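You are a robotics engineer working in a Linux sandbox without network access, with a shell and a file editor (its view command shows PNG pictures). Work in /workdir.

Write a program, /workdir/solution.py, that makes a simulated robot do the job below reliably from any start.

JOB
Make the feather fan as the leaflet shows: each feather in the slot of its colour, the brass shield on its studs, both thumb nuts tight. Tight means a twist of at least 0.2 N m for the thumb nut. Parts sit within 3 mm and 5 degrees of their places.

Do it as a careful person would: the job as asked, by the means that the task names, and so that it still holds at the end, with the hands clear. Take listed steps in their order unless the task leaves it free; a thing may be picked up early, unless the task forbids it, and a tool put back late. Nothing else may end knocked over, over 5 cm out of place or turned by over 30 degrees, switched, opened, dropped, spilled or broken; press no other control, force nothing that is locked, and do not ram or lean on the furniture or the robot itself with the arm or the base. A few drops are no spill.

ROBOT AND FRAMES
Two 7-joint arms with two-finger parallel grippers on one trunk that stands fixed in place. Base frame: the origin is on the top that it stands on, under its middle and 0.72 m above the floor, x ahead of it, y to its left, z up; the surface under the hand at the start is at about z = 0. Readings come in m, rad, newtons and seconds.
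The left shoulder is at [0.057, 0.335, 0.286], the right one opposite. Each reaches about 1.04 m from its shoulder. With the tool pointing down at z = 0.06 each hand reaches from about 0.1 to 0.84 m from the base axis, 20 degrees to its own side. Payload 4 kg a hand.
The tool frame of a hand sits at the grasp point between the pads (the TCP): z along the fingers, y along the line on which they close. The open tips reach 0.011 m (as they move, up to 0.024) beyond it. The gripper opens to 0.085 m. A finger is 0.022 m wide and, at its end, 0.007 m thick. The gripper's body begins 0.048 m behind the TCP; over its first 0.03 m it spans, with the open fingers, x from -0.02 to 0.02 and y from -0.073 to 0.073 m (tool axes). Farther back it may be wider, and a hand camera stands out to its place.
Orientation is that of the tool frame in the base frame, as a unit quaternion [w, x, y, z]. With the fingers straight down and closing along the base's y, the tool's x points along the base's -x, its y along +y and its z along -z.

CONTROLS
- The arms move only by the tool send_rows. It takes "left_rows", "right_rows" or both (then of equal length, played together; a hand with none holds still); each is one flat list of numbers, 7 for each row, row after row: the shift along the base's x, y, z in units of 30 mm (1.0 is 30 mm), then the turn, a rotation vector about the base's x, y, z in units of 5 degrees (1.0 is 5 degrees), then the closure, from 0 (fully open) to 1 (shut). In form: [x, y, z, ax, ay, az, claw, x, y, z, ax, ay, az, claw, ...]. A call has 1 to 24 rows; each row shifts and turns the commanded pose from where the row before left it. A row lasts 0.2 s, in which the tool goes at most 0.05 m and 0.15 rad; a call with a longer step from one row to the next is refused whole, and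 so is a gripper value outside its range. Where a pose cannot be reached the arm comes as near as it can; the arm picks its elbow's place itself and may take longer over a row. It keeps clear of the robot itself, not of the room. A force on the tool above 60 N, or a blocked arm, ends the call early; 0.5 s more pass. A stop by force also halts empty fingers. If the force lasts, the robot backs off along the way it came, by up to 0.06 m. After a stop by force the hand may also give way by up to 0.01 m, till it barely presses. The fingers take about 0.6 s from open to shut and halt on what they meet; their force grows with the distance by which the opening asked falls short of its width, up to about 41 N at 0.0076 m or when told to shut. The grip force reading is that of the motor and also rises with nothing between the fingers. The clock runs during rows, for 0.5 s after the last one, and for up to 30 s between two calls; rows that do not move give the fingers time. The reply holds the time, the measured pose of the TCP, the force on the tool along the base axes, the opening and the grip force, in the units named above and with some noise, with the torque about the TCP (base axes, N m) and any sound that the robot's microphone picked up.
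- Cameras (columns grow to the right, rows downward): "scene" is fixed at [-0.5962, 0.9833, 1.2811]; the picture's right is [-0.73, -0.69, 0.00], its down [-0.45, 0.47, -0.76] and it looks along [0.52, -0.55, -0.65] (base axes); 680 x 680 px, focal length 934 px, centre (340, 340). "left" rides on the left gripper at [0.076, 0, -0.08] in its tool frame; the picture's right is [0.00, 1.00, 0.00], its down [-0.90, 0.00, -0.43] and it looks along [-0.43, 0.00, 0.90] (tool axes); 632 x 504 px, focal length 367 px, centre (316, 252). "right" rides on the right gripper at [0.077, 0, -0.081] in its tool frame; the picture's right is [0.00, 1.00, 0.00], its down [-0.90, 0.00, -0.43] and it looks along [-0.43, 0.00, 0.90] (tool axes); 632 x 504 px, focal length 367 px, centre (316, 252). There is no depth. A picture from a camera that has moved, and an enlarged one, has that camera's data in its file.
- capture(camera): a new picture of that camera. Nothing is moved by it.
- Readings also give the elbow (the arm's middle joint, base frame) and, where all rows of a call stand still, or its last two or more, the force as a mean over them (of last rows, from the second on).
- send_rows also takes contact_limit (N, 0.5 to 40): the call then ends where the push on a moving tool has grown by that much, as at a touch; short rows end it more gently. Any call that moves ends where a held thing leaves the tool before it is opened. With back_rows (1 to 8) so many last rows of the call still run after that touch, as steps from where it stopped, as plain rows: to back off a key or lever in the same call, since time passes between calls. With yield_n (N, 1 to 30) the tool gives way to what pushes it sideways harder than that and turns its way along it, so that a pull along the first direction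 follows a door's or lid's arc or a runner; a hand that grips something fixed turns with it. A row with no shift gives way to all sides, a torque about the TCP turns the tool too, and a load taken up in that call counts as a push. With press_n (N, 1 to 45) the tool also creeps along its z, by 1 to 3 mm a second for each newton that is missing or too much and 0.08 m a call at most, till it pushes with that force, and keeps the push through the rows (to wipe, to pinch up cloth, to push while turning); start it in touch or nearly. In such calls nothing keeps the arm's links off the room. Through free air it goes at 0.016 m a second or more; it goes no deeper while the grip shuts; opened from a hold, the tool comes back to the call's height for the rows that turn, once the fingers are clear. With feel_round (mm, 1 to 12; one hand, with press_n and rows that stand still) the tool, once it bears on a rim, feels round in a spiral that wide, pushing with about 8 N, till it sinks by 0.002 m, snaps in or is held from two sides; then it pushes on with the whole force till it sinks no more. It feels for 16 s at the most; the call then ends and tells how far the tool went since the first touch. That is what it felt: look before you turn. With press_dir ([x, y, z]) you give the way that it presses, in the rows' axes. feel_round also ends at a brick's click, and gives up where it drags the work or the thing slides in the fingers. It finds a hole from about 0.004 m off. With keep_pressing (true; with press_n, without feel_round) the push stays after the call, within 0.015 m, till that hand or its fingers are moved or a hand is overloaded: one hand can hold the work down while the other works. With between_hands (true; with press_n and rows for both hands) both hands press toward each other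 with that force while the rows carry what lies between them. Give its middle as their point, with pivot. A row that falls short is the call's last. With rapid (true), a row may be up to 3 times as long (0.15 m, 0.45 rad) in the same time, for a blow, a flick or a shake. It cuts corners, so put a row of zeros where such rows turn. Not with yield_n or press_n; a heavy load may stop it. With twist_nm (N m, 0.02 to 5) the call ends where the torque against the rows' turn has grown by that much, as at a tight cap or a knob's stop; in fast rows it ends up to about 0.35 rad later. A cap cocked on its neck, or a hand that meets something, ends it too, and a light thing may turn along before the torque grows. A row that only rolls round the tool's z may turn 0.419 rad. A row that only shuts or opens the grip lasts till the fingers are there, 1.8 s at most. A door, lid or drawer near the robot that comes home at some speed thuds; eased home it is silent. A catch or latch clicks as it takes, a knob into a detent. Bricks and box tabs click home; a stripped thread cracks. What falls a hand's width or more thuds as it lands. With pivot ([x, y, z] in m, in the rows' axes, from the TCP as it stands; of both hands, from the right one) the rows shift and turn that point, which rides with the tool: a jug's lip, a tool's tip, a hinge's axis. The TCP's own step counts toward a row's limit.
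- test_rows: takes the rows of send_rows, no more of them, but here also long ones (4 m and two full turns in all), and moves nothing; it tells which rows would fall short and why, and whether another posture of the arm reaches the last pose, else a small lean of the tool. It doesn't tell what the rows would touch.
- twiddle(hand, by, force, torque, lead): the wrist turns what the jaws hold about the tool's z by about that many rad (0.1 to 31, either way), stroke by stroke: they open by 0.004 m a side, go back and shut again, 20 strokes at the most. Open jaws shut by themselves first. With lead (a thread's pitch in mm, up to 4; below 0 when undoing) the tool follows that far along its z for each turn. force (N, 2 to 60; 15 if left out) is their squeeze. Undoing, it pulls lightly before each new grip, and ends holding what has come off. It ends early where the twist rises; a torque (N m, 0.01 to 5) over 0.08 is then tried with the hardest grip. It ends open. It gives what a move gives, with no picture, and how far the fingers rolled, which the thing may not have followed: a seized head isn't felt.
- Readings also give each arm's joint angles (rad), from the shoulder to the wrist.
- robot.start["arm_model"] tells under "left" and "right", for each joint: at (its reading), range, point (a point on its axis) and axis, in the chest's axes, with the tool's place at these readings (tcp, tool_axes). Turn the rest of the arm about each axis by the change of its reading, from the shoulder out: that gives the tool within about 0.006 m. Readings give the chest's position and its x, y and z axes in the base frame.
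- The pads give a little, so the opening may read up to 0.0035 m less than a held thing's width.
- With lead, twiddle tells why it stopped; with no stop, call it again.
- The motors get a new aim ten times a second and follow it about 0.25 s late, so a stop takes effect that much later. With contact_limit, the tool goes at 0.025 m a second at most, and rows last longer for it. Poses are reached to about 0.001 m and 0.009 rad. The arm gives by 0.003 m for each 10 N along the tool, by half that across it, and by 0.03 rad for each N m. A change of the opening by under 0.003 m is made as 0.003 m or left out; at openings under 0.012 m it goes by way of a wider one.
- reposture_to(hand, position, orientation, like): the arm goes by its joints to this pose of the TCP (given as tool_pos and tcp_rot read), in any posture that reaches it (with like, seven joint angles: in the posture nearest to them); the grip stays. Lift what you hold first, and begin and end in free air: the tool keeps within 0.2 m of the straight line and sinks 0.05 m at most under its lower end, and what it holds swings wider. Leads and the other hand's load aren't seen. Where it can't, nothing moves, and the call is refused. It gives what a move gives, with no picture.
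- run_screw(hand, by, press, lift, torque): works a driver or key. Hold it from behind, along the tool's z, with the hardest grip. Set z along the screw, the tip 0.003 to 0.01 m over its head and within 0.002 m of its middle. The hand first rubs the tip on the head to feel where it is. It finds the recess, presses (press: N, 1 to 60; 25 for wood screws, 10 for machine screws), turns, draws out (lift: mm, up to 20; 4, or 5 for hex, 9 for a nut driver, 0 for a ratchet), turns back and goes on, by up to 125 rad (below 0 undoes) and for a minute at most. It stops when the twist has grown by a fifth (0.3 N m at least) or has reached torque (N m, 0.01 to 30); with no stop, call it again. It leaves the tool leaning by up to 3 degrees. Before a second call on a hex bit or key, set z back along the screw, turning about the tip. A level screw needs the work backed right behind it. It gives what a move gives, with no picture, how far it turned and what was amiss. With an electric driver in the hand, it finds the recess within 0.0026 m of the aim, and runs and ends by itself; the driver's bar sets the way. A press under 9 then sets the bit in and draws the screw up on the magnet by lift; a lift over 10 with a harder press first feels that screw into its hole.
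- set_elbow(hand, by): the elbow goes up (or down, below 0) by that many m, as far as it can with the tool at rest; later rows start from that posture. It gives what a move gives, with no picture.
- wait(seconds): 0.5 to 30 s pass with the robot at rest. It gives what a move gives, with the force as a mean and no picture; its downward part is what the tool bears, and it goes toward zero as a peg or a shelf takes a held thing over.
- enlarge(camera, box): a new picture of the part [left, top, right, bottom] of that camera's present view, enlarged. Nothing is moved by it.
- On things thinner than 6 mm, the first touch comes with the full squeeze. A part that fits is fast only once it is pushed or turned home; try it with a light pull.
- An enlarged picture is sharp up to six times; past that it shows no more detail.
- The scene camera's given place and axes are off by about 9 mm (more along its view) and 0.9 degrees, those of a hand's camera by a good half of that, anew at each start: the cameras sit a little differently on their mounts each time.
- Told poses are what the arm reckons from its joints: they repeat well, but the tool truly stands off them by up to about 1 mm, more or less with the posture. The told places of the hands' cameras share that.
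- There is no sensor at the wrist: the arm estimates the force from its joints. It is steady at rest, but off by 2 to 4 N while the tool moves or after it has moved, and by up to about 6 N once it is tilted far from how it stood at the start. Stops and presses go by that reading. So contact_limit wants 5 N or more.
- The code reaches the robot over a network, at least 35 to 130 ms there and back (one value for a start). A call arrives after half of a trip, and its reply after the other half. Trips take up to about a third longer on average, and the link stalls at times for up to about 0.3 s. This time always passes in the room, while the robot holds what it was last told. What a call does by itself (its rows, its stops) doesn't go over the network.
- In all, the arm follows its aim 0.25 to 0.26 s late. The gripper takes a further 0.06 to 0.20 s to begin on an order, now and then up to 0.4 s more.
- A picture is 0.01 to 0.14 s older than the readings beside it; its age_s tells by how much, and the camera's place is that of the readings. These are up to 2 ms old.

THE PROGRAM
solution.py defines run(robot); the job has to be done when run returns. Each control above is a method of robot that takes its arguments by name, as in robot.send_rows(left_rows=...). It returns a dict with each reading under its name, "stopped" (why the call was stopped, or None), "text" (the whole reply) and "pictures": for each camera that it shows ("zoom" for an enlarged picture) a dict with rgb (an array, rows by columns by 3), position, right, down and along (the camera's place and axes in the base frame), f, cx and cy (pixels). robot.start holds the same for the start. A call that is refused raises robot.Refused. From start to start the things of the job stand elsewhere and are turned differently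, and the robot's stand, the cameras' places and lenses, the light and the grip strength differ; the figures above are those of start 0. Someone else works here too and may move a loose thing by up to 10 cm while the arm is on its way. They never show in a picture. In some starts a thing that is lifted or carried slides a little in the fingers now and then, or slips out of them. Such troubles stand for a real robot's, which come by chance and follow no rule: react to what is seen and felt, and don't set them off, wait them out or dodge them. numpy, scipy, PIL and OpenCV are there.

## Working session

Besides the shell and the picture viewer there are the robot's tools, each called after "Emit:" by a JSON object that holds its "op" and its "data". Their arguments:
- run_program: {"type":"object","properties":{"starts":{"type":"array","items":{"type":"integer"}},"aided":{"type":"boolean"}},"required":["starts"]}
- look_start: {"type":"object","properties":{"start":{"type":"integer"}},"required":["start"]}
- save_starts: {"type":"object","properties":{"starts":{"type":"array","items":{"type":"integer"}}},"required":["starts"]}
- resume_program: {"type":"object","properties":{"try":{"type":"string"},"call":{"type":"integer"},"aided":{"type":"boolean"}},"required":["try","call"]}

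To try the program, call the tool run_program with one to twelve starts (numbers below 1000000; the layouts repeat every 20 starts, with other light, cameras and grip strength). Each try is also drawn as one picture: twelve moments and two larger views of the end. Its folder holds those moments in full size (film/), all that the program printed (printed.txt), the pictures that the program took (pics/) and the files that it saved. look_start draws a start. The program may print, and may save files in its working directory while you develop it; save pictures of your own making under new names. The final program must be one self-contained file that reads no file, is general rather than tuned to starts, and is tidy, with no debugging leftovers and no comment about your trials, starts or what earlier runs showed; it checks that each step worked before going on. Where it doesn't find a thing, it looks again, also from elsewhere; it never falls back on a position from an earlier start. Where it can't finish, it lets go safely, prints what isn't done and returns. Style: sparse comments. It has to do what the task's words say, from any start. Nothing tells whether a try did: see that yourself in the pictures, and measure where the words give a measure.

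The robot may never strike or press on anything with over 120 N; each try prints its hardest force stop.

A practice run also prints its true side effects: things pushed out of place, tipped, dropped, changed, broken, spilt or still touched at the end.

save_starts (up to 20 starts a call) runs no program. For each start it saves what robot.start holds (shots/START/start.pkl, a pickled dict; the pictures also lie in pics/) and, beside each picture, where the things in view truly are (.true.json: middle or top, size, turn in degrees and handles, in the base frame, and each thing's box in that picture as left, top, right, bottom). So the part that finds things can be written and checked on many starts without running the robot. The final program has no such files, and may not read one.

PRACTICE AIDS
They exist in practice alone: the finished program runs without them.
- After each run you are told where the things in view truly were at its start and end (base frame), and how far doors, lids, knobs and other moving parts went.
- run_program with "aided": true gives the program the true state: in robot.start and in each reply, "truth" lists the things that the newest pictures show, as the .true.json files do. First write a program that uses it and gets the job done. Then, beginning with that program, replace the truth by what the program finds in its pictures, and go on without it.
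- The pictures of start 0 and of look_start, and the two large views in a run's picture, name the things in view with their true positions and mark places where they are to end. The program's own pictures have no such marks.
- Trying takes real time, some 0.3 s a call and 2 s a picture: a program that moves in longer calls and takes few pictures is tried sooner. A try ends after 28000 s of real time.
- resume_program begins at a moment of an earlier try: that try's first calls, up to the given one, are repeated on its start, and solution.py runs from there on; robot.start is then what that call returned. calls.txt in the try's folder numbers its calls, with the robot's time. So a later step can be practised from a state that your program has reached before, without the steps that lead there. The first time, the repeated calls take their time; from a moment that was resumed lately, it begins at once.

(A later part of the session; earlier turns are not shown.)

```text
truly, at the end (base frame, m): marble fan foot middle [0.31, 0.085, 0.045], turned -90.0 degrees; red feather middle [0.436, -0.238, 0.014], turned -6.0 degrees; green feather middle [0.334, -0.143, 0.016], turned -117.0 degrees; brown feather middle [0.239, -0.169, 0.031], turned -94.0 degrees; brown feather middle [0.423, -0.229, 0.014], turned 179.0 degrees; green feather middle [0.368, -0.182, 0.014], turned -24.0 degrees; red feather middle [0.33, -0.19, 0.017], turned 87.0 degrees; yellow feather middle [0.379, -0.263, 0.076], turned -90.0 degrees; blue feather middle [0.3, -0.235, 0.076], turned -90.0 degrees; white feather middle [0.38, -0.327, 0.076], turned -90.0 degrees; blue feather middle [0.3, -0.359, 0.076], turned -90.0 degrees; yellow feather middle [0.3, -0.297, 0.076], turned -90.0 degrees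; brass shield middle [0.215, -0.29, 0.044], turned -90.0 degrees; thumb nut middle [0.215, 0.27, 0.016], turned -90.0 degrees; thumb nut middle [0.215, 0.34, 0.016], turned -90.0 degrees; feather board middle [0.33, 0.0, 0.016], turned -90.0 degrees
 0.1] yaw -90.0 tilt 0 open 0.0116 39.3  
   wait t=48.3 tool d [-0.2  0.3  0.2] yaw -90.0 tilt 0 open 0.0116 39.8  
   wait t=51.2 tool d [-0.2  0.3  0.2] yaw -90.0 tilt 0 open 0.0116 39.5  
   end t=51.2 tool d [-0.2  0.3  0.2] yaw -90.0 tilt 0 open 0.0116 39.5  
   drop t=52.7 tool d [-0.   1.1  0.9] yaw -90.0 tilt 0 open 0.0116 40.3  
go left [1.016, 0.475, -0.068, 1.389, 0.031, 1.279, -1.089] 351.2 -> 353.6 
   truth [([0.3, 0.389, 0.098], -90.0, 0), ([0.33, -0.19, 0.017], 87.0, 95)]
go left [-0.482, 0.681, 0.466, 1.883, -0.524, 1.417, -0.054] 354.9 -> 360.7 
## red (-105, 42) e 0.011 flat True grip 39.9
   part t=1.2 tool d [0.5 0.8 0.3] yaw -90.0 tilt 0 open 0.0116 39.8  
   lift t=2.8 tool d [ 0.4  0.4 -0. ] yaw -90.0 tilt 0 open 0.0116 39.7  
   high t=4.4 tool d [-0.   0.6  0.7] yaw -90.0 tilt 1 open 0.0116 39.7  
   spot t=9.3 tool d [ 0.4 -0.2  0.3] yaw -90.0 tilt 0 open 0.0116 39.6  
   flat t=11.5 tool d [ 0.6  0.1 -0. ] yaw -88.0 tilt 28 open 0.0116 39.9  
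   move t=13.7 tool d [0.7 0.1 0.5] yaw -88.0 tilt 28 open 0.0116 39.1  
   move t=16.2 tool d [-0.1  0.  -0.1] yaw -88.0 tilt 28 open 0.0116 39.8  
   wait t=19.1 tool d [-0.2 -0.1  0. ] yaw -88.0 tilt 28 open 0.0116 40.5  
   wait t=22.0 tool d [-0.1 -0.1  0.1] yaw -88.0 tilt 28 open 0.0116 39.7  
   move t=24.5 tool d [ 0.1  0.4 -0. ] yaw -88.0 tilt 28 open 0.0116 40.0  
   move t=26.7 tool d [ 0.3  0.3 -0.2] yaw -88.0 tilt 28 open 0.0116 39.3  
   wait t=29.7 tool d [0.1 0.3 0.1] yaw -88.0 tilt 28 open 0.0116 40.2  
   wait t=32.8 tool d [0.1 0.3 0.1] yaw -88.0 tilt 28 open 0.0116 39.8  
   move t=35.0 tool d [ 0.7 -0.1  0.3] yaw -88.0 tilt 28 open 0.0116 40.2  
   move t=37.5 tool d [0.4 0.1 0.1] yaw -89.0 tilt 28 open 0.0116 39.8  
   wait t=40.4 tool d [0.3 0.1 0. ] yaw -88.0 tilt 28 open 0.0116 39.8  
   wait t=43.3 tool d [0.3 0.1 0. ] yaw -88.0 tilt 28 open 0.0116 40.0  
   move t=45.8 tool d [ 0.4  0.  -0. ] yaw -88.0 tilt 28 open 0.0116 39.8  
   move t=48.0 tool d [1.1 0.2 0.3] yaw -88.0 tilt 28 open 0.0116 39.4  
   wait t=51.0 tool d [0.3 0.3 0.2] yaw -88.0 tilt 28 open 0.0116 39.5  
   wait t=54.0 tool d [0.3 0.3 0.2] yaw -88.0 tilt 28 open 0.0116 40.2  
   end t=54.0 tool d [0.3 0.3 0.2] yaw -88.0 tilt 28 open 0.0116 40.2  
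   drop t=56.1 tool d [ 0.8 -0.2  0.2] yaw -90.0 tilt 0 open 0.0116 39.9  
go left [1.133, 0.473, 0.12, 1.395, -0.059, 1.279, -1.005] 422.7 -> 426.3 
   truth [([0.436, -0.238, 0.014], -6.0, 91), ([0.33, -0.19, 0.017], 87.0, 95)]
real 674.6220006942749

start 11: the program ran to its end; ended at 429 s after 319 calls; force stops 0; side effects: none; picture: runs/017_start11/film.png
truly, at the start (base frame, m): marble fan foot middle [0.31, 0.085, 0.045], turned -90.0 degrees; red feather middle [0.3, 0.389, 0.098], turned -90.0 degrees; green feather middle [0.38, 0.419, 0.098], turned -90.0 degrees; brown feather middle [0.3, 0.265, 0.098], turned -90.0 degrees; brown feather middle [0.38, 0.295, 0.098], turned -90.0 degrees; green feather middle [0.38, 0.357, 0.098], turned -90.0 degrees; red feather middle [0.3, 0.327, 0.098], turned -90.0 degrees; yellow feather middle [0.38, -0.265, 0.076], turned -90.0 degrees; blue feather middle [0.3, -0.235, 0.076], turned -90.0 degrees; white feather middle [0.38, -0.327, 0.076], turned -90.0 degrees; blue feather middle [0.3, -0.359, 0.076], turned -90.0 degrees; yellow feather middle [0.3, -0.297, 0.076], turned -90.0 degrees; brass shield middle [0.215, -0.29, 0.044], turned -90.0 degrees; thumb nut middle [0.215, 0.27, 0.016], turned -90.0 degrees; feather board middle [0.33, 0.0, 0.016], turned -90.0 degrees; feather fan leaflet middle [0.595, -0.3, 0.133], turned -90.0 degrees
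truly, at the end (base frame, m): marble fan foot middle [0.31, 0.085, 0.045], turned -90.0 degrees; red feather middle [0.337, -0.153, 0.021], turned -139.0 degrees; green feather middle [0.365, -0.014, 0.054], turned -93.0 degrees; brown feather middle [0.324, -0.09, 0.014], turned -118.0 degrees; brown feather middle [0.325, -0.227, 0.021], turned -9.0 degrees; green feather middle [0.254, -0.175, 0.014], turned -174.0 degrees; red feather middle [0.346, -0.23, 0.015], turned -2.0 degrees; yellow feather middle [0.38, -0.265, 0.076], turned -90.0 degrees; blue feather middle [0.3, -0.235, 0.076], turned -90.0 degrees; white feather middle [0.38, -0.327, 0.076], turned -90.0 degrees; blue feather middle [0.3, -0.359, 0.076], turned -90.0 degrees; yellow feather middle [0.3, -0.297, 0.076], turned -90.0 degrees; brass shield middle [0.215, -0.29, 0.044], turned -90.0 degrees; thumb nut middle [0.215, 0.27, 0.016], turned -90.0 degrees; thumb nut middle [0.215, 0.34, 0.016], turned -90.0 degrees; feather board middle [0.33, 0.0, 0.016], turned -90.0 degrees
en 0.0115 36.0  
   move t=46.2 tool d [-2.3  0.2  2. ] yaw -90.0 tilt 3 open 0.0115 35.9  
   wait t=49.1 tool d [-2.4  0.3  2.2] yaw -90.0 tilt 3 open 0.0115 36.4  
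   wait t=52.1 tool d [-2.4  0.3  2.2] yaw -90.0 tilt 3 open 0.0115 35.8  
   end t=52.1 tool d [-2.4  0.3  2.2] yaw -90.0 tilt 3 open 0.0115 35.8  
   drop t=53.5 tool d [-2.3 -0.3  1.8] yaw -90.0 tilt 3 open 0.0115 35.9  
go left [1.025, 0.475, -0.052, 1.389, 0.021, 1.279, -1.079] 354.0 -> 357.2 
   truth [([0.3, 0.389, 0.098], -90.0, 0), ([0.346, -0.23, 0.015], -3.0, 90)]
go left [-0.483, 0.684, 0.456, 1.887, -0.524, 1.408, -0.058] 358.6 -> 364.5 
## red (-105, 42) e 0.0135 flat False grip 36.1
   part t=1.2 tool d [ 0.8 -0.1  0.2] yaw -90.0 tilt 0 open 0.0115 36.0  
   lift t=2.9 tool d [ 1.1 -0.9  0.2] yaw -90.0 tilt 0 open 0.0115 36.1  
   high t=4.5 tool d [ 0.7 -0.   1. ] yaw -90.0 tilt 0 open 0.0115 35.5  
   spot t=9.4 tool d [ 0.8 -1.   1. ] yaw -90.0 tilt 0 open 0.0115 35.7  
   move t=11.6 tool d [ 0.9 -0.3  0.5] yaw -90.0 tilt 0 open 0.0115 36.1  
   move t=14.1 tool d [ 1.  -0.8 -0.1] yaw -90.0 tilt 0 open 0.0115 35.2  
   wait t=17.1 tool d [ 0.7 -0.8  0.1] yaw -90.0 tilt 0 open 0.0115 35.4  
   wait t=20.0 tool d [ 0.7 -0.8  0.1] yaw -90.0 tilt 0 open 0.0115 35.8  
   move t=22.8 tool d [ 0.8 -0.5  0.2] yaw -90.0 tilt 0 open 0.0115 35.8  
   move t=25.0 tool d [ 0.7 -0.6  0.9] yaw -90.0 tilt 0 open 0.0115 35.8  
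   wait t=28.0 tool d [ 1.1 -0.7  0.4] yaw -90.0 tilt 0 open 0.0115 35.8  
   wait t=30.9 tool d [ 1.1 -0.7  0.4] yaw -90.0 tilt 0 open 0.0115 35.8  
   move t=33.4 tool d [ 0.4 -0.3  0.5] yaw -90.0 tilt 0 open 0.0115 35.8  
   move t=35.9 tool d [ 0.5 -0.1  0.2] yaw -90.0 tilt 1 open 0.0115 36.2  
   wait t=38.9 tool d [ 0.4 -0.1  0.2] yaw -90.0 tilt 1 open 0.0115 36.3  
   wait t=41.8 tool d [ 0.4 -0.1  0.2] yaw -90.0 tilt 1 open 0.0115 35.5  
   move t=44.1 tool d [ 3.3 -0.   3.6] yaw -89.0 tilt 0 open 0.0115 35.8 <<< 
   move t=46.6 tool d [ 4.  -0.6  3.2] yaw -90.0 tilt 0 open 0.0115 35.2  
   wait t=49.5 tool d [ 3.1 -0.6  2.7] yaw -90.0 tilt 0 open 0.0115 35.6  
   wait t=52.5 tool d [ 3.1 -0.6  2.7] yaw -90.0 tilt 0 open 0.0115 35.9  
   end t=52.5 tool d [ 3.1 -0.6  2.7] yaw -90.0 tilt 0 open 0.0115 35.9  
   drop t=54.3 tool d [ 2.9 -1.   3.1] yaw -89.0 tilt 0 open 0.0115 35.8  
go left [1.119, 0.469, 0.094, 1.396, -0.044, 1.274, -1.023] 424.9 -> 428.9 
   truth [([0.337, -0.153, 0.021], -139.0, 85), ([0.346, -0.23, 0.015], -2.0, 90)]
real 694.3698196411133

start 12: the program ran to its end; ended at 438 s after 319 calls; force stops 0; side effects: none; picture: runs/017_start12/film.png
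truly, at the start (base frame, m): marble fan foot middle [0.31, 0.085, 0.045], turned -90.0 degrees; red feather middle [0.3, 0.389, 0.098], turned -90.0 degrees; green feather middle [0.38, 0.419, 0.098], turned -90.0 degrees; brown feather middle [0.3, 0.265, 0.098], turned -90.0 degrees; brown feather middle [0.38, 0.295, 0.098], turned -90.0 degrees; green feather middle [0.38, 0.357, 0.098], turned -90.0 degrees; red feather middle [0.3, 0.327, 0.098], turned -90.0 degrees; yellow feather middle [0.38, -0.265, 0.076], turned -90.0 degrees; blue feather middle [0.3, -0.235, 0.076], turned -90.0 degrees; white feather middle [0.38, -0.327, 0.076], turned -90.0 degrees; blue feather middle [0.3, -0.359, 0.076], turned -90.0 degrees; yellow feather middle [0.3, -0.297, 0.076], turned -90.0 degrees; brass shield middle [0.215, -0.29, 0.044], turned -90.0 degrees; thumb nut middle [0.215, 0.27, 0.016], turned -90.0 degrees; thumb nut middle [0.215, 0.34, 0.016], turned -90.0 degrees; feather fan leaflet middle [0.595, -0.3, 0.133], turned -90.0 degrees
truly, at the end (base frame, m): marble fan foot middle [0.31, 0.085, 0.045], turned -90.0 degrees; red feather middle [0.348, -0.217, 0.014], turned 168.0 degrees; green feather middle [0.352, -0.245, 0.014], turned -22.0 degrees; brown feather middle [0.393, -0.236, 0.044], turned -97.0 degrees; brown feather middle [0.199, -0.115, 0.013], turned 141.0 degrees; green feather middle [0.174, -0.153, 0.013], turned -82.0 degrees; red feather middle [0.169, -0.212, 0.011], turned -50.0 degrees; yellow feather middle [0.379, -0.265, 0.076], turned -90.0 degrees; blue feather middle [0.3, -0.235, 0.076], turned -90.0 degrees; white feather middle [0.38, -0.327, 0.076], turned -91.0 degrees; blue feather middle [0.3, -0.359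, 0.076], turned -90.0 degrees; yellow feather middle [0.3, -0.297, 0.076], turned -90.0 degrees; brass shield middle [0.215, -0.29, 0.044], turned -90.0 degrees; thumb nut middle [0.215, 0.27, 0.016], turned -90.0 degrees; thumb nut middle [0.215, 0.34, 0.016], turned -90.0 degrees; feather board middle [0.33, 0.0, 0.016], turned -90.0 degrees
0 tilt 1 open 0.0116 21.3  
   move t=46.8 tool d [-0.3  0.7  0.8] yaw -90.0 tilt 1 open 0.0116 22.0  
   wait t=49.9 tool d [-0.3  0.9  1. ] yaw -90.0 tilt 1 open 0.0116 22.0  
   wait t=52.9 tool d [-0.3  0.9  0.9] yaw -90.0 tilt 1 open 0.0116 21.5  
   end t=52.9 tool d [-0.3  0.9  0.9] yaw -90.0 tilt 1 open 0.0116 21.5  
   drop t=54.7 tool d [0.3 0.5 0.3] yaw -90.0 tilt 1 open 0.0116 21.3  
go left [0.998, 0.478, -0.094, 1.386, 0.044, 1.283, -1.094] 364.1 -> 366.1 
   truth [([0.3, 0.389, 0.098], -90.0, 0), ([0.169, -0.212, 0.011], -50.0, 96)]
go left [-0.492, 0.681, 0.447, 1.89, -0.52, 1.405, -0.061] 367.5 -> 373.4 
## red (-105, 42) e 0.0135 flat False grip 21.5
   part t=1.1 tool d [0.5 0.1 0.9] yaw -90.0 tilt 1 open 0.0116 21.9  
   lift t=2.8 tool d [ 0.7 -0.3  0.5] yaw -90.0 tilt 1 open 0.0116 21.7  
   high t=4.7 tool d [ 0.6 -0.9  0.1] yaw -90.0 tilt 0 open 0.0116 21.6  
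   spot t=9.6 tool d [ 0.7 -0.6  0.8] yaw -90.0 tilt 0 open 0.0116 21.2  
   move t=11.9 tool d [ 0.2 -0.3  1. ] yaw -90.0 tilt 0 open 0.0116 21.9  
   move t=14.4 tool d [ 0.7 -0.7  0.6] yaw -90.0 tilt 1 open 0.0116 21.6  
   wait t=17.5 tool d [ 0.3 -0.6  0.8] yaw -90.0 tilt 1 open 0.0116 22.3  
   wait t=20.5 tool d [ 0.3 -0.7  0.9] yaw -90.0 tilt 1 open 0.0116 22.0  
   move t=22.8 tool d [-0.1 -0.3  1.1] yaw -90.0 tilt 0 open 0.0116 22.0  
   move t=25.3 tool d [ 0.7 -0.3  0.6] yaw -90.0 tilt 0 open 0.0116 21.3  
   wait t=28.3 tool d [ 0.4 -0.3  0.9] yaw -90.0 tilt 0 open 0.0116 22.0  
   wait t=31.4 tool d [ 0.4 -0.3  0.9] yaw -90.0 tilt 0 open 0.0116 21.9  
   move t=34.0 tool d [-0.3 -0.   0.9] yaw -90.0 tilt 0 open 0.0116 21.2  
   move t=36.3 tool d [0.8 0.1 0.5] yaw -90.0 tilt 0 open 0.0116 21.9  
   wait t=39.3 tool d [ 0.6 -0.1  1. ] yaw -90.0 tilt 0 open 0.0116 21.8  
   wait t=42.3 tool d [ 0.6 -0.1  1. ] yaw -90.0 tilt 0 open 0.0116 21.6  
   move t=44.7 tool d [ 0.7 -0.   0.5] yaw -90.0 tilt 0 open 0.0116 21.9  
   move t=47.0 tool d [-0.5 -0.9  1.2] yaw -90.0 tilt 0 open 0.0116 22.0  
   wait t=50.1 tool d [ 0.8 -0.1  0.4] yaw -90.0 tilt 0 open 0.0116 22.1  
   wait t=53.1 tool d [ 0.8 -0.1  0.4] yaw -90.0 tilt 0 open 0.0116 21.7  
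   end t=53.1 tool d [ 0.8 -0.1  0.4] yaw -90.0 tilt 0 open 0.0116 21.7  
   drop t=54.3 tool d [-0.7 -0.5  0.9] yaw -90.0 tilt 0 open 0.0116 21.2  
go left [1.038, 0.475, -0.028, 1.388, 0.009, 1.279, -1.065] 433.9 -> 437.7 
   truth [([0.348, -0.217, 0.014], 168.0, 92), ([0.169, -0.212, 0.011], -50.0, 96)]
real 699.1396925449371
```

```bash
cd /workdir; grep -E '^##|<<<' runs/017_start*/printed.txt | cut -c1-200 | head -150
```

```text
runs/017_start1/printed.txt:## brown (195, 30) e 0.0135 flat False grip 42.6
runs/017_start1/printed.txt:## green (195, 30) e 0.011 flat True grip 42.9
runs/017_start1/printed.txt:## green (-105, 42) e 0.0135 flat False grip 42.9
runs/017_start1/printed.txt:## brown (195, 30) e 0.011 flat False grip 42.8
runs/017_start1/printed.txt:## red (195, 30) e 0.0135 flat True grip 42.6
runs/017_start1/printed.txt:## red (-105, 42) e 0.011 flat False grip 43.1
runs/017_start1/printed.txt:   drop t=54.2 tool d [ 0.9 -0.7  2.4] yaw -89.0 tilt 0 open 0.0116 42.7 <<< 
runs/017_start10/printed.txt:## brown (195, 30) e 0.0135 flat False grip 39.9
runs/017_start10/printed.txt:## green (195, 30) e 0.011 flat False grip 40.0
runs/017_start10/printed.txt:## green (-105, 42) e 0.0135 flat True grip 39.6
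runs/017_start10/printed.txt:## brown (195, 30) e 0.011 flat False grip 39.5
runs/017_start10/printed.txt:## red (195, 30) e 0.0135 flat False grip 39.6
runs/017_start10/printed.txt:## red (-105, 42) e 0.011 flat True grip 39.9
runs/017_start11/printed.txt:## brown (195, 30) e 0.011 flat True grip 35.8
runs/017_start11/printed.txt:## green (195, 30) e 0.0135 flat False grip 35.5
runs/017_start11/printed.txt:## green (-105, 42) e 0.011 flat False grip 35.7
runs/017_start11/printed.txt:## brown (195, 30) e 0.0135 flat True grip 35.7
runs/017_start11/printed.txt:## red (195, 30) e 0.011 flat False grip 36.1
runs/017_start11/printed.txt:   spot t=8.6 tool d [-2.  -0.1  1.5] yaw -90.0 tilt 3 open 0.0115 35.6 <<< 
runs/017_start11/printed.txt:## red (-105, 42) e 0.0135 flat False grip 36.1
runs/017_start11/printed.txt:   move t=44.1 tool d [ 3.3 -0.   3.6] yaw -89.0 tilt 0 open 0.0115 35.8 <<< 
runs/017_start12/printed.txt:## brown (195, 30) e 0.011 flat True grip 22.2
runs/017_start12/printed.txt:## green (195, 30) e 0.0135 flat False grip 21.8
runs/017_start12/printed.txt:## green (-105, 42) e 0.011 flat False grip 21.4
runs/017_start12/printed.txt:## brown (195, 30) e 0.0135 flat True grip 21.7
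runs/017_start12/printed.txt:## red (195, 30) e 0.011 flat False grip 22.0
runs/017_start12/printed.txt:## red (-105, 42) e 0.0135 flat False grip 21.5
runs/017_start14/printed.txt:## brown (195, 30) e 0.0135 flat True grip 44.0
runs/017_start14/printed.txt:   move t=45.5 tool d [-2.6  1.8  1.4] yaw -89.0 tilt 26 open 0.0115 43.4 <<< 
runs/017_start14/printed.txt:   drop t=56.4 tool d [-5.4  0.3  5.4] yaw -90.0 tilt 7 open 0.0115 44.0 <<< 
runs/017_start14/printed.txt:## green (195, 30) e 0.011 flat False grip 43.9
runs/017_start14/printed.txt:## green (-105, 42) e 0.0135 flat False grip 43.5
runs/017_start14/printed.txt:## brown (195, 30) e 0.011 flat True grip 43.9
runs/017_start14/printed.txt:   part t=1.0 tool d [0.5 1.9 0.8] yaw -90.0 tilt 1 open 0.0115 43.2 <<< 
runs/017_start14/printed.txt:## red (195, 30) e 0.0135 flat False grip 43.6
runs/017_start14/printed.txt:## red (-105, 42) e 0.011 flat False grip 43.9
runs/017_start4/printed.txt:## brown (195, 30) e 0.011 flat False grip 21.6
runs/017_start4/printed.txt:## green (195, 30) e 0.0135 flat False grip 21.7
runs/017_start4/printed.txt:## green (-105, 42) e 0.011 flat True grip 21.8
runs/017_start4/printed.txt:## brown (195, 30) e 0.0135 flat False grip 22.3
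runs/017_start4/printed.txt:## red (195, 30) e 0.011 flat False grip 21.3
runs/017_start4/printed.txt:   spot t=8.4 tool d [-1.5  0.5  0.6] yaw -89.0 tilt 2 open 0.0115 21.6 <<< 
runs/017_start4/printed.txt:## red (-105, 42) e 0.0135 flat True grip 21.7
runs/017_start5/printed.txt:## brown (195, 30) e 0.011 flat True grip 43.6
runs/017_start5/printed.txt:## green (195, 30) e 0.0135 flat False grip 44.0
runs/017_start5/printed.txt:## green (-105, 42) e 0.011 flat False grip 44.3
runs/017_start5/printed.txt:## brown (195, 30) e 0.0135 flat True grip 43.9
runs/017_start5/printed.txt:   spot t=8.8 tool d [-2.5 -0.5  2.5] yaw -90.0 tilt 4 open 0.0116 44.6 <<< 
runs/017_start5/printed.txt:## red (195, 30) e 0.011 flat False grip 43.3
runs/017_start5/printed.txt:   move t=14.0 tool d [-2.3  0.6  1.4] yaw -90.0 tilt 3 open 0.0116 44.1 <<< 
runs/017_start5/printed.txt:## red (-105, 42) e 0.0135 flat False grip 43.4
runs/017_start5/printed.txt:   move t=14.8 tool d [-0.3  0.5 -0.1] yaw -90.0 tilt 0 open 0.0116 43.9 <<< 
runs/017_start7/printed.txt:## brown (195, 30) e 0.011 flat False grip 33.4
runs/017_start7/printed.txt:## green (195, 30) e 0.0135 flat False grip 33.6
runs/017_start7/printed.txt:   high t=4.3 tool d [-2.4  0.1  3.4] yaw -90.0 tilt 4 open 0.0116 33.0 <<< 
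runs/017_start7/printed.txt:## green (-105, 42) e 0.011 flat True grip 33.0
runs/017_start7/printed.txt:## brown (195, 30) e 0.0135 flat False grip 32.6
runs/017_start7/printed.txt:## red (195, 30) e 0.011 flat False grip 32.8
runs/017_start7/printed.txt:## red (-105, 42) e 0.0135 flat True grip 32.7
runs/017_start8/printed.txt:## brown (195, 30) e 0.011 flat False grip 26.2
runs/017_start8/printed.txt:## green (195, 30) e 0.0135 flat False grip 25.8
runs/017_start8/printed.txt:## green (-105, 42) e 0.011 flat True grip 25.4
runs/017_start8/printed.txt:## brown (195, 30) e 0.0135 flat False grip 26.0
runs/017_start8/printed.txt:   move t=31.1 tool d [ 34.9   3.3 109.7] yaw -74.0 tilt 16 open 0.0 16.0 <<< stopped in row 5 (left hand): the held thing left the tool; the commanded pose is now the 
runs/017_start8/printed.txt:## red (195, 30) e 0.011 flat False grip 25.6
runs/017_start8/printed.txt:## red (-105, 42) e 0.0135 flat True grip 26.3
runs/017_start9/printed.txt:## brown (195, 30) e 0.0135 flat False grip 23.5
runs/017_start9/printed.txt:   spot t=7.9 tool d [-1.2 -0.3  2.9] yaw -90.0 tilt 2 open 0.0115 23.4 <<< 
runs/017_start9/printed.txt:## green (195, 30) e 0.011 flat True grip 23.9
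runs/017_start9/printed.txt:   move t=33.7 tool d [-2.   1.7  1.6] yaw -89.0 tilt 25 open 0.0115 23.5 <<< 
runs/017_start9/printed.txt:## green (-105, 42) e 0.0135 flat False grip 23.7
runs/017_start9/printed.txt:   spot t=9.0 tool d [ 3.3 -0.2  2.6] yaw -89.0 tilt 1 open 0.0115 23.7 <<< 
runs/017_start9/printed.txt:## brown (195, 30) e 0.011 flat False grip 23.7
runs/017_start9/printed.txt:   spot t=8.4 tool d [-1.3  1.6  1.4] yaw -90.0 tilt 2 open 0.0115 24.3 <<< 
runs/017_start9/printed.txt:## red (195, 30) e 0.0135 flat True grip 23.8
runs/017_start9/printed.txt:## red (-105, 42) e 0.011 flat False grip 24.0
runs/017_start9/printed.txt:   move t=32.8 tool d [ 2.  -0.8  2.8] yaw -89.0 tilt 1 open 0.0115 23.5 <<< 
```

```bash
cd /workdir; cat dev/x5.py
```

```text
def run(robot):
    P=Exp(robot); rig=P.rig; t0=time.time(); var=int(abs(robot.start['left_joint angles'][0])*1000)
    P.park('right'); h='left'; rng=np.random.default_rng(var)
    for n,(k,g) in enumerate(((3,(195,30)),(4,(195,30)),(5,(-105,42)),(0,(195,30)),(1,(195,30)),(2,(-105,42)))):
        src=P.holes[k]; c=src.holds; e=(.011,.0135)[(var+n)%2]; flat=(var//2+n)%3==0
        G=shift(z=.025)@pointing(*g)@shift(.011,0,e-.025)
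        off,over,home,back=feather_path(src.pose,G); rig.grip(h,GRASP_OPENING)
        P.go(h,[off,back,home,over]); rig.glide(h,back,home,step=.01); rig.grip(h,0); H=inv(rig.pose(h))@src.pose; t1=rig.state['clock']
        print('##',c,g,'e',e,'flat',flat,'grip',rig.state[h+'_grasp_force'])
        last=[np.zeros(3)]
        def look(tag,save=False):
            truth=P.shot(h,'held_'+tag) if save else robot.capture(camera=h).get('truth')
            F=rig.pose(h)@H; m=apply(F,[0,0,(LENGTH[c]-TANG)/2]); ts=[t for t in truth or [] if t['name']==c+' feather']
            if not ts: print('  ',tag,'unseen',rig.opening(h)); return
            t=min(ts,key=lambda t:norm(t['centre']-m)); d=rig.pose(h)[:3,:3].T@(t['centre']-m)*1000
            print('  ',tag,'t=%.1f'%(rig.state['clock']-t1),'tool d',d.round(1),'yaw',t['yaw'],'tilt',t['tilt'],'open',rig.opening(h),rig.state[h+'_grasp_force'],'<<<' if norm(d-last[0])>1.9 else '',(rig.state['stopped'] or '')[:90]); last[0]=d
        rig.glide(h,shift(z=.012)@home,step=.006); look('part'); rig.glide(h,shift(z=.05)@home,step=.008); look('lift')
        src.holds=None
        if rig.opening(h)>.009:
            high=shift(z=.19)@home; spot=shift(.36+.02*(n%2),-.03-.02*n,.14)@G
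            rig.glide(h,high,step=.03); look('high'); rig.glide(h,shift(z=.08)@spot,spot,step=.03); look('spot')
            if flat and rig.opening(h)>.001:
                spot=shift(y=.02*n,z=.03)@spot@turn(Y,-28); rig.glide(h,spot); look('flat')
            for i in range(16):
                if rig.opening(h)<.001: break
                if i%4<2: rig.glide(h,shift(y=.04*(1-i%2))@spot,step=.005); look('move')
                else: rig.state=robot.wait(seconds=2.3); look('wait')
            if rig.opening(h)>.001:
                look('end',True)
                rig.glide(h,shift(*rng.uniform((.24,-.17,.04),(.44,-.06,.12)))@G,step=.03); look('drop')
        rig.grip(h,.06); rig.glide(h,shift(z=.1)@rig.pose(h),step=.03)
        P.go(h,[shift(.3,-.1,.26)@pointing(180,0)]); tr(P.shot(h,'lying'),c); P.shot('right','lying_r')
    print('real',time.time()-t0)
```

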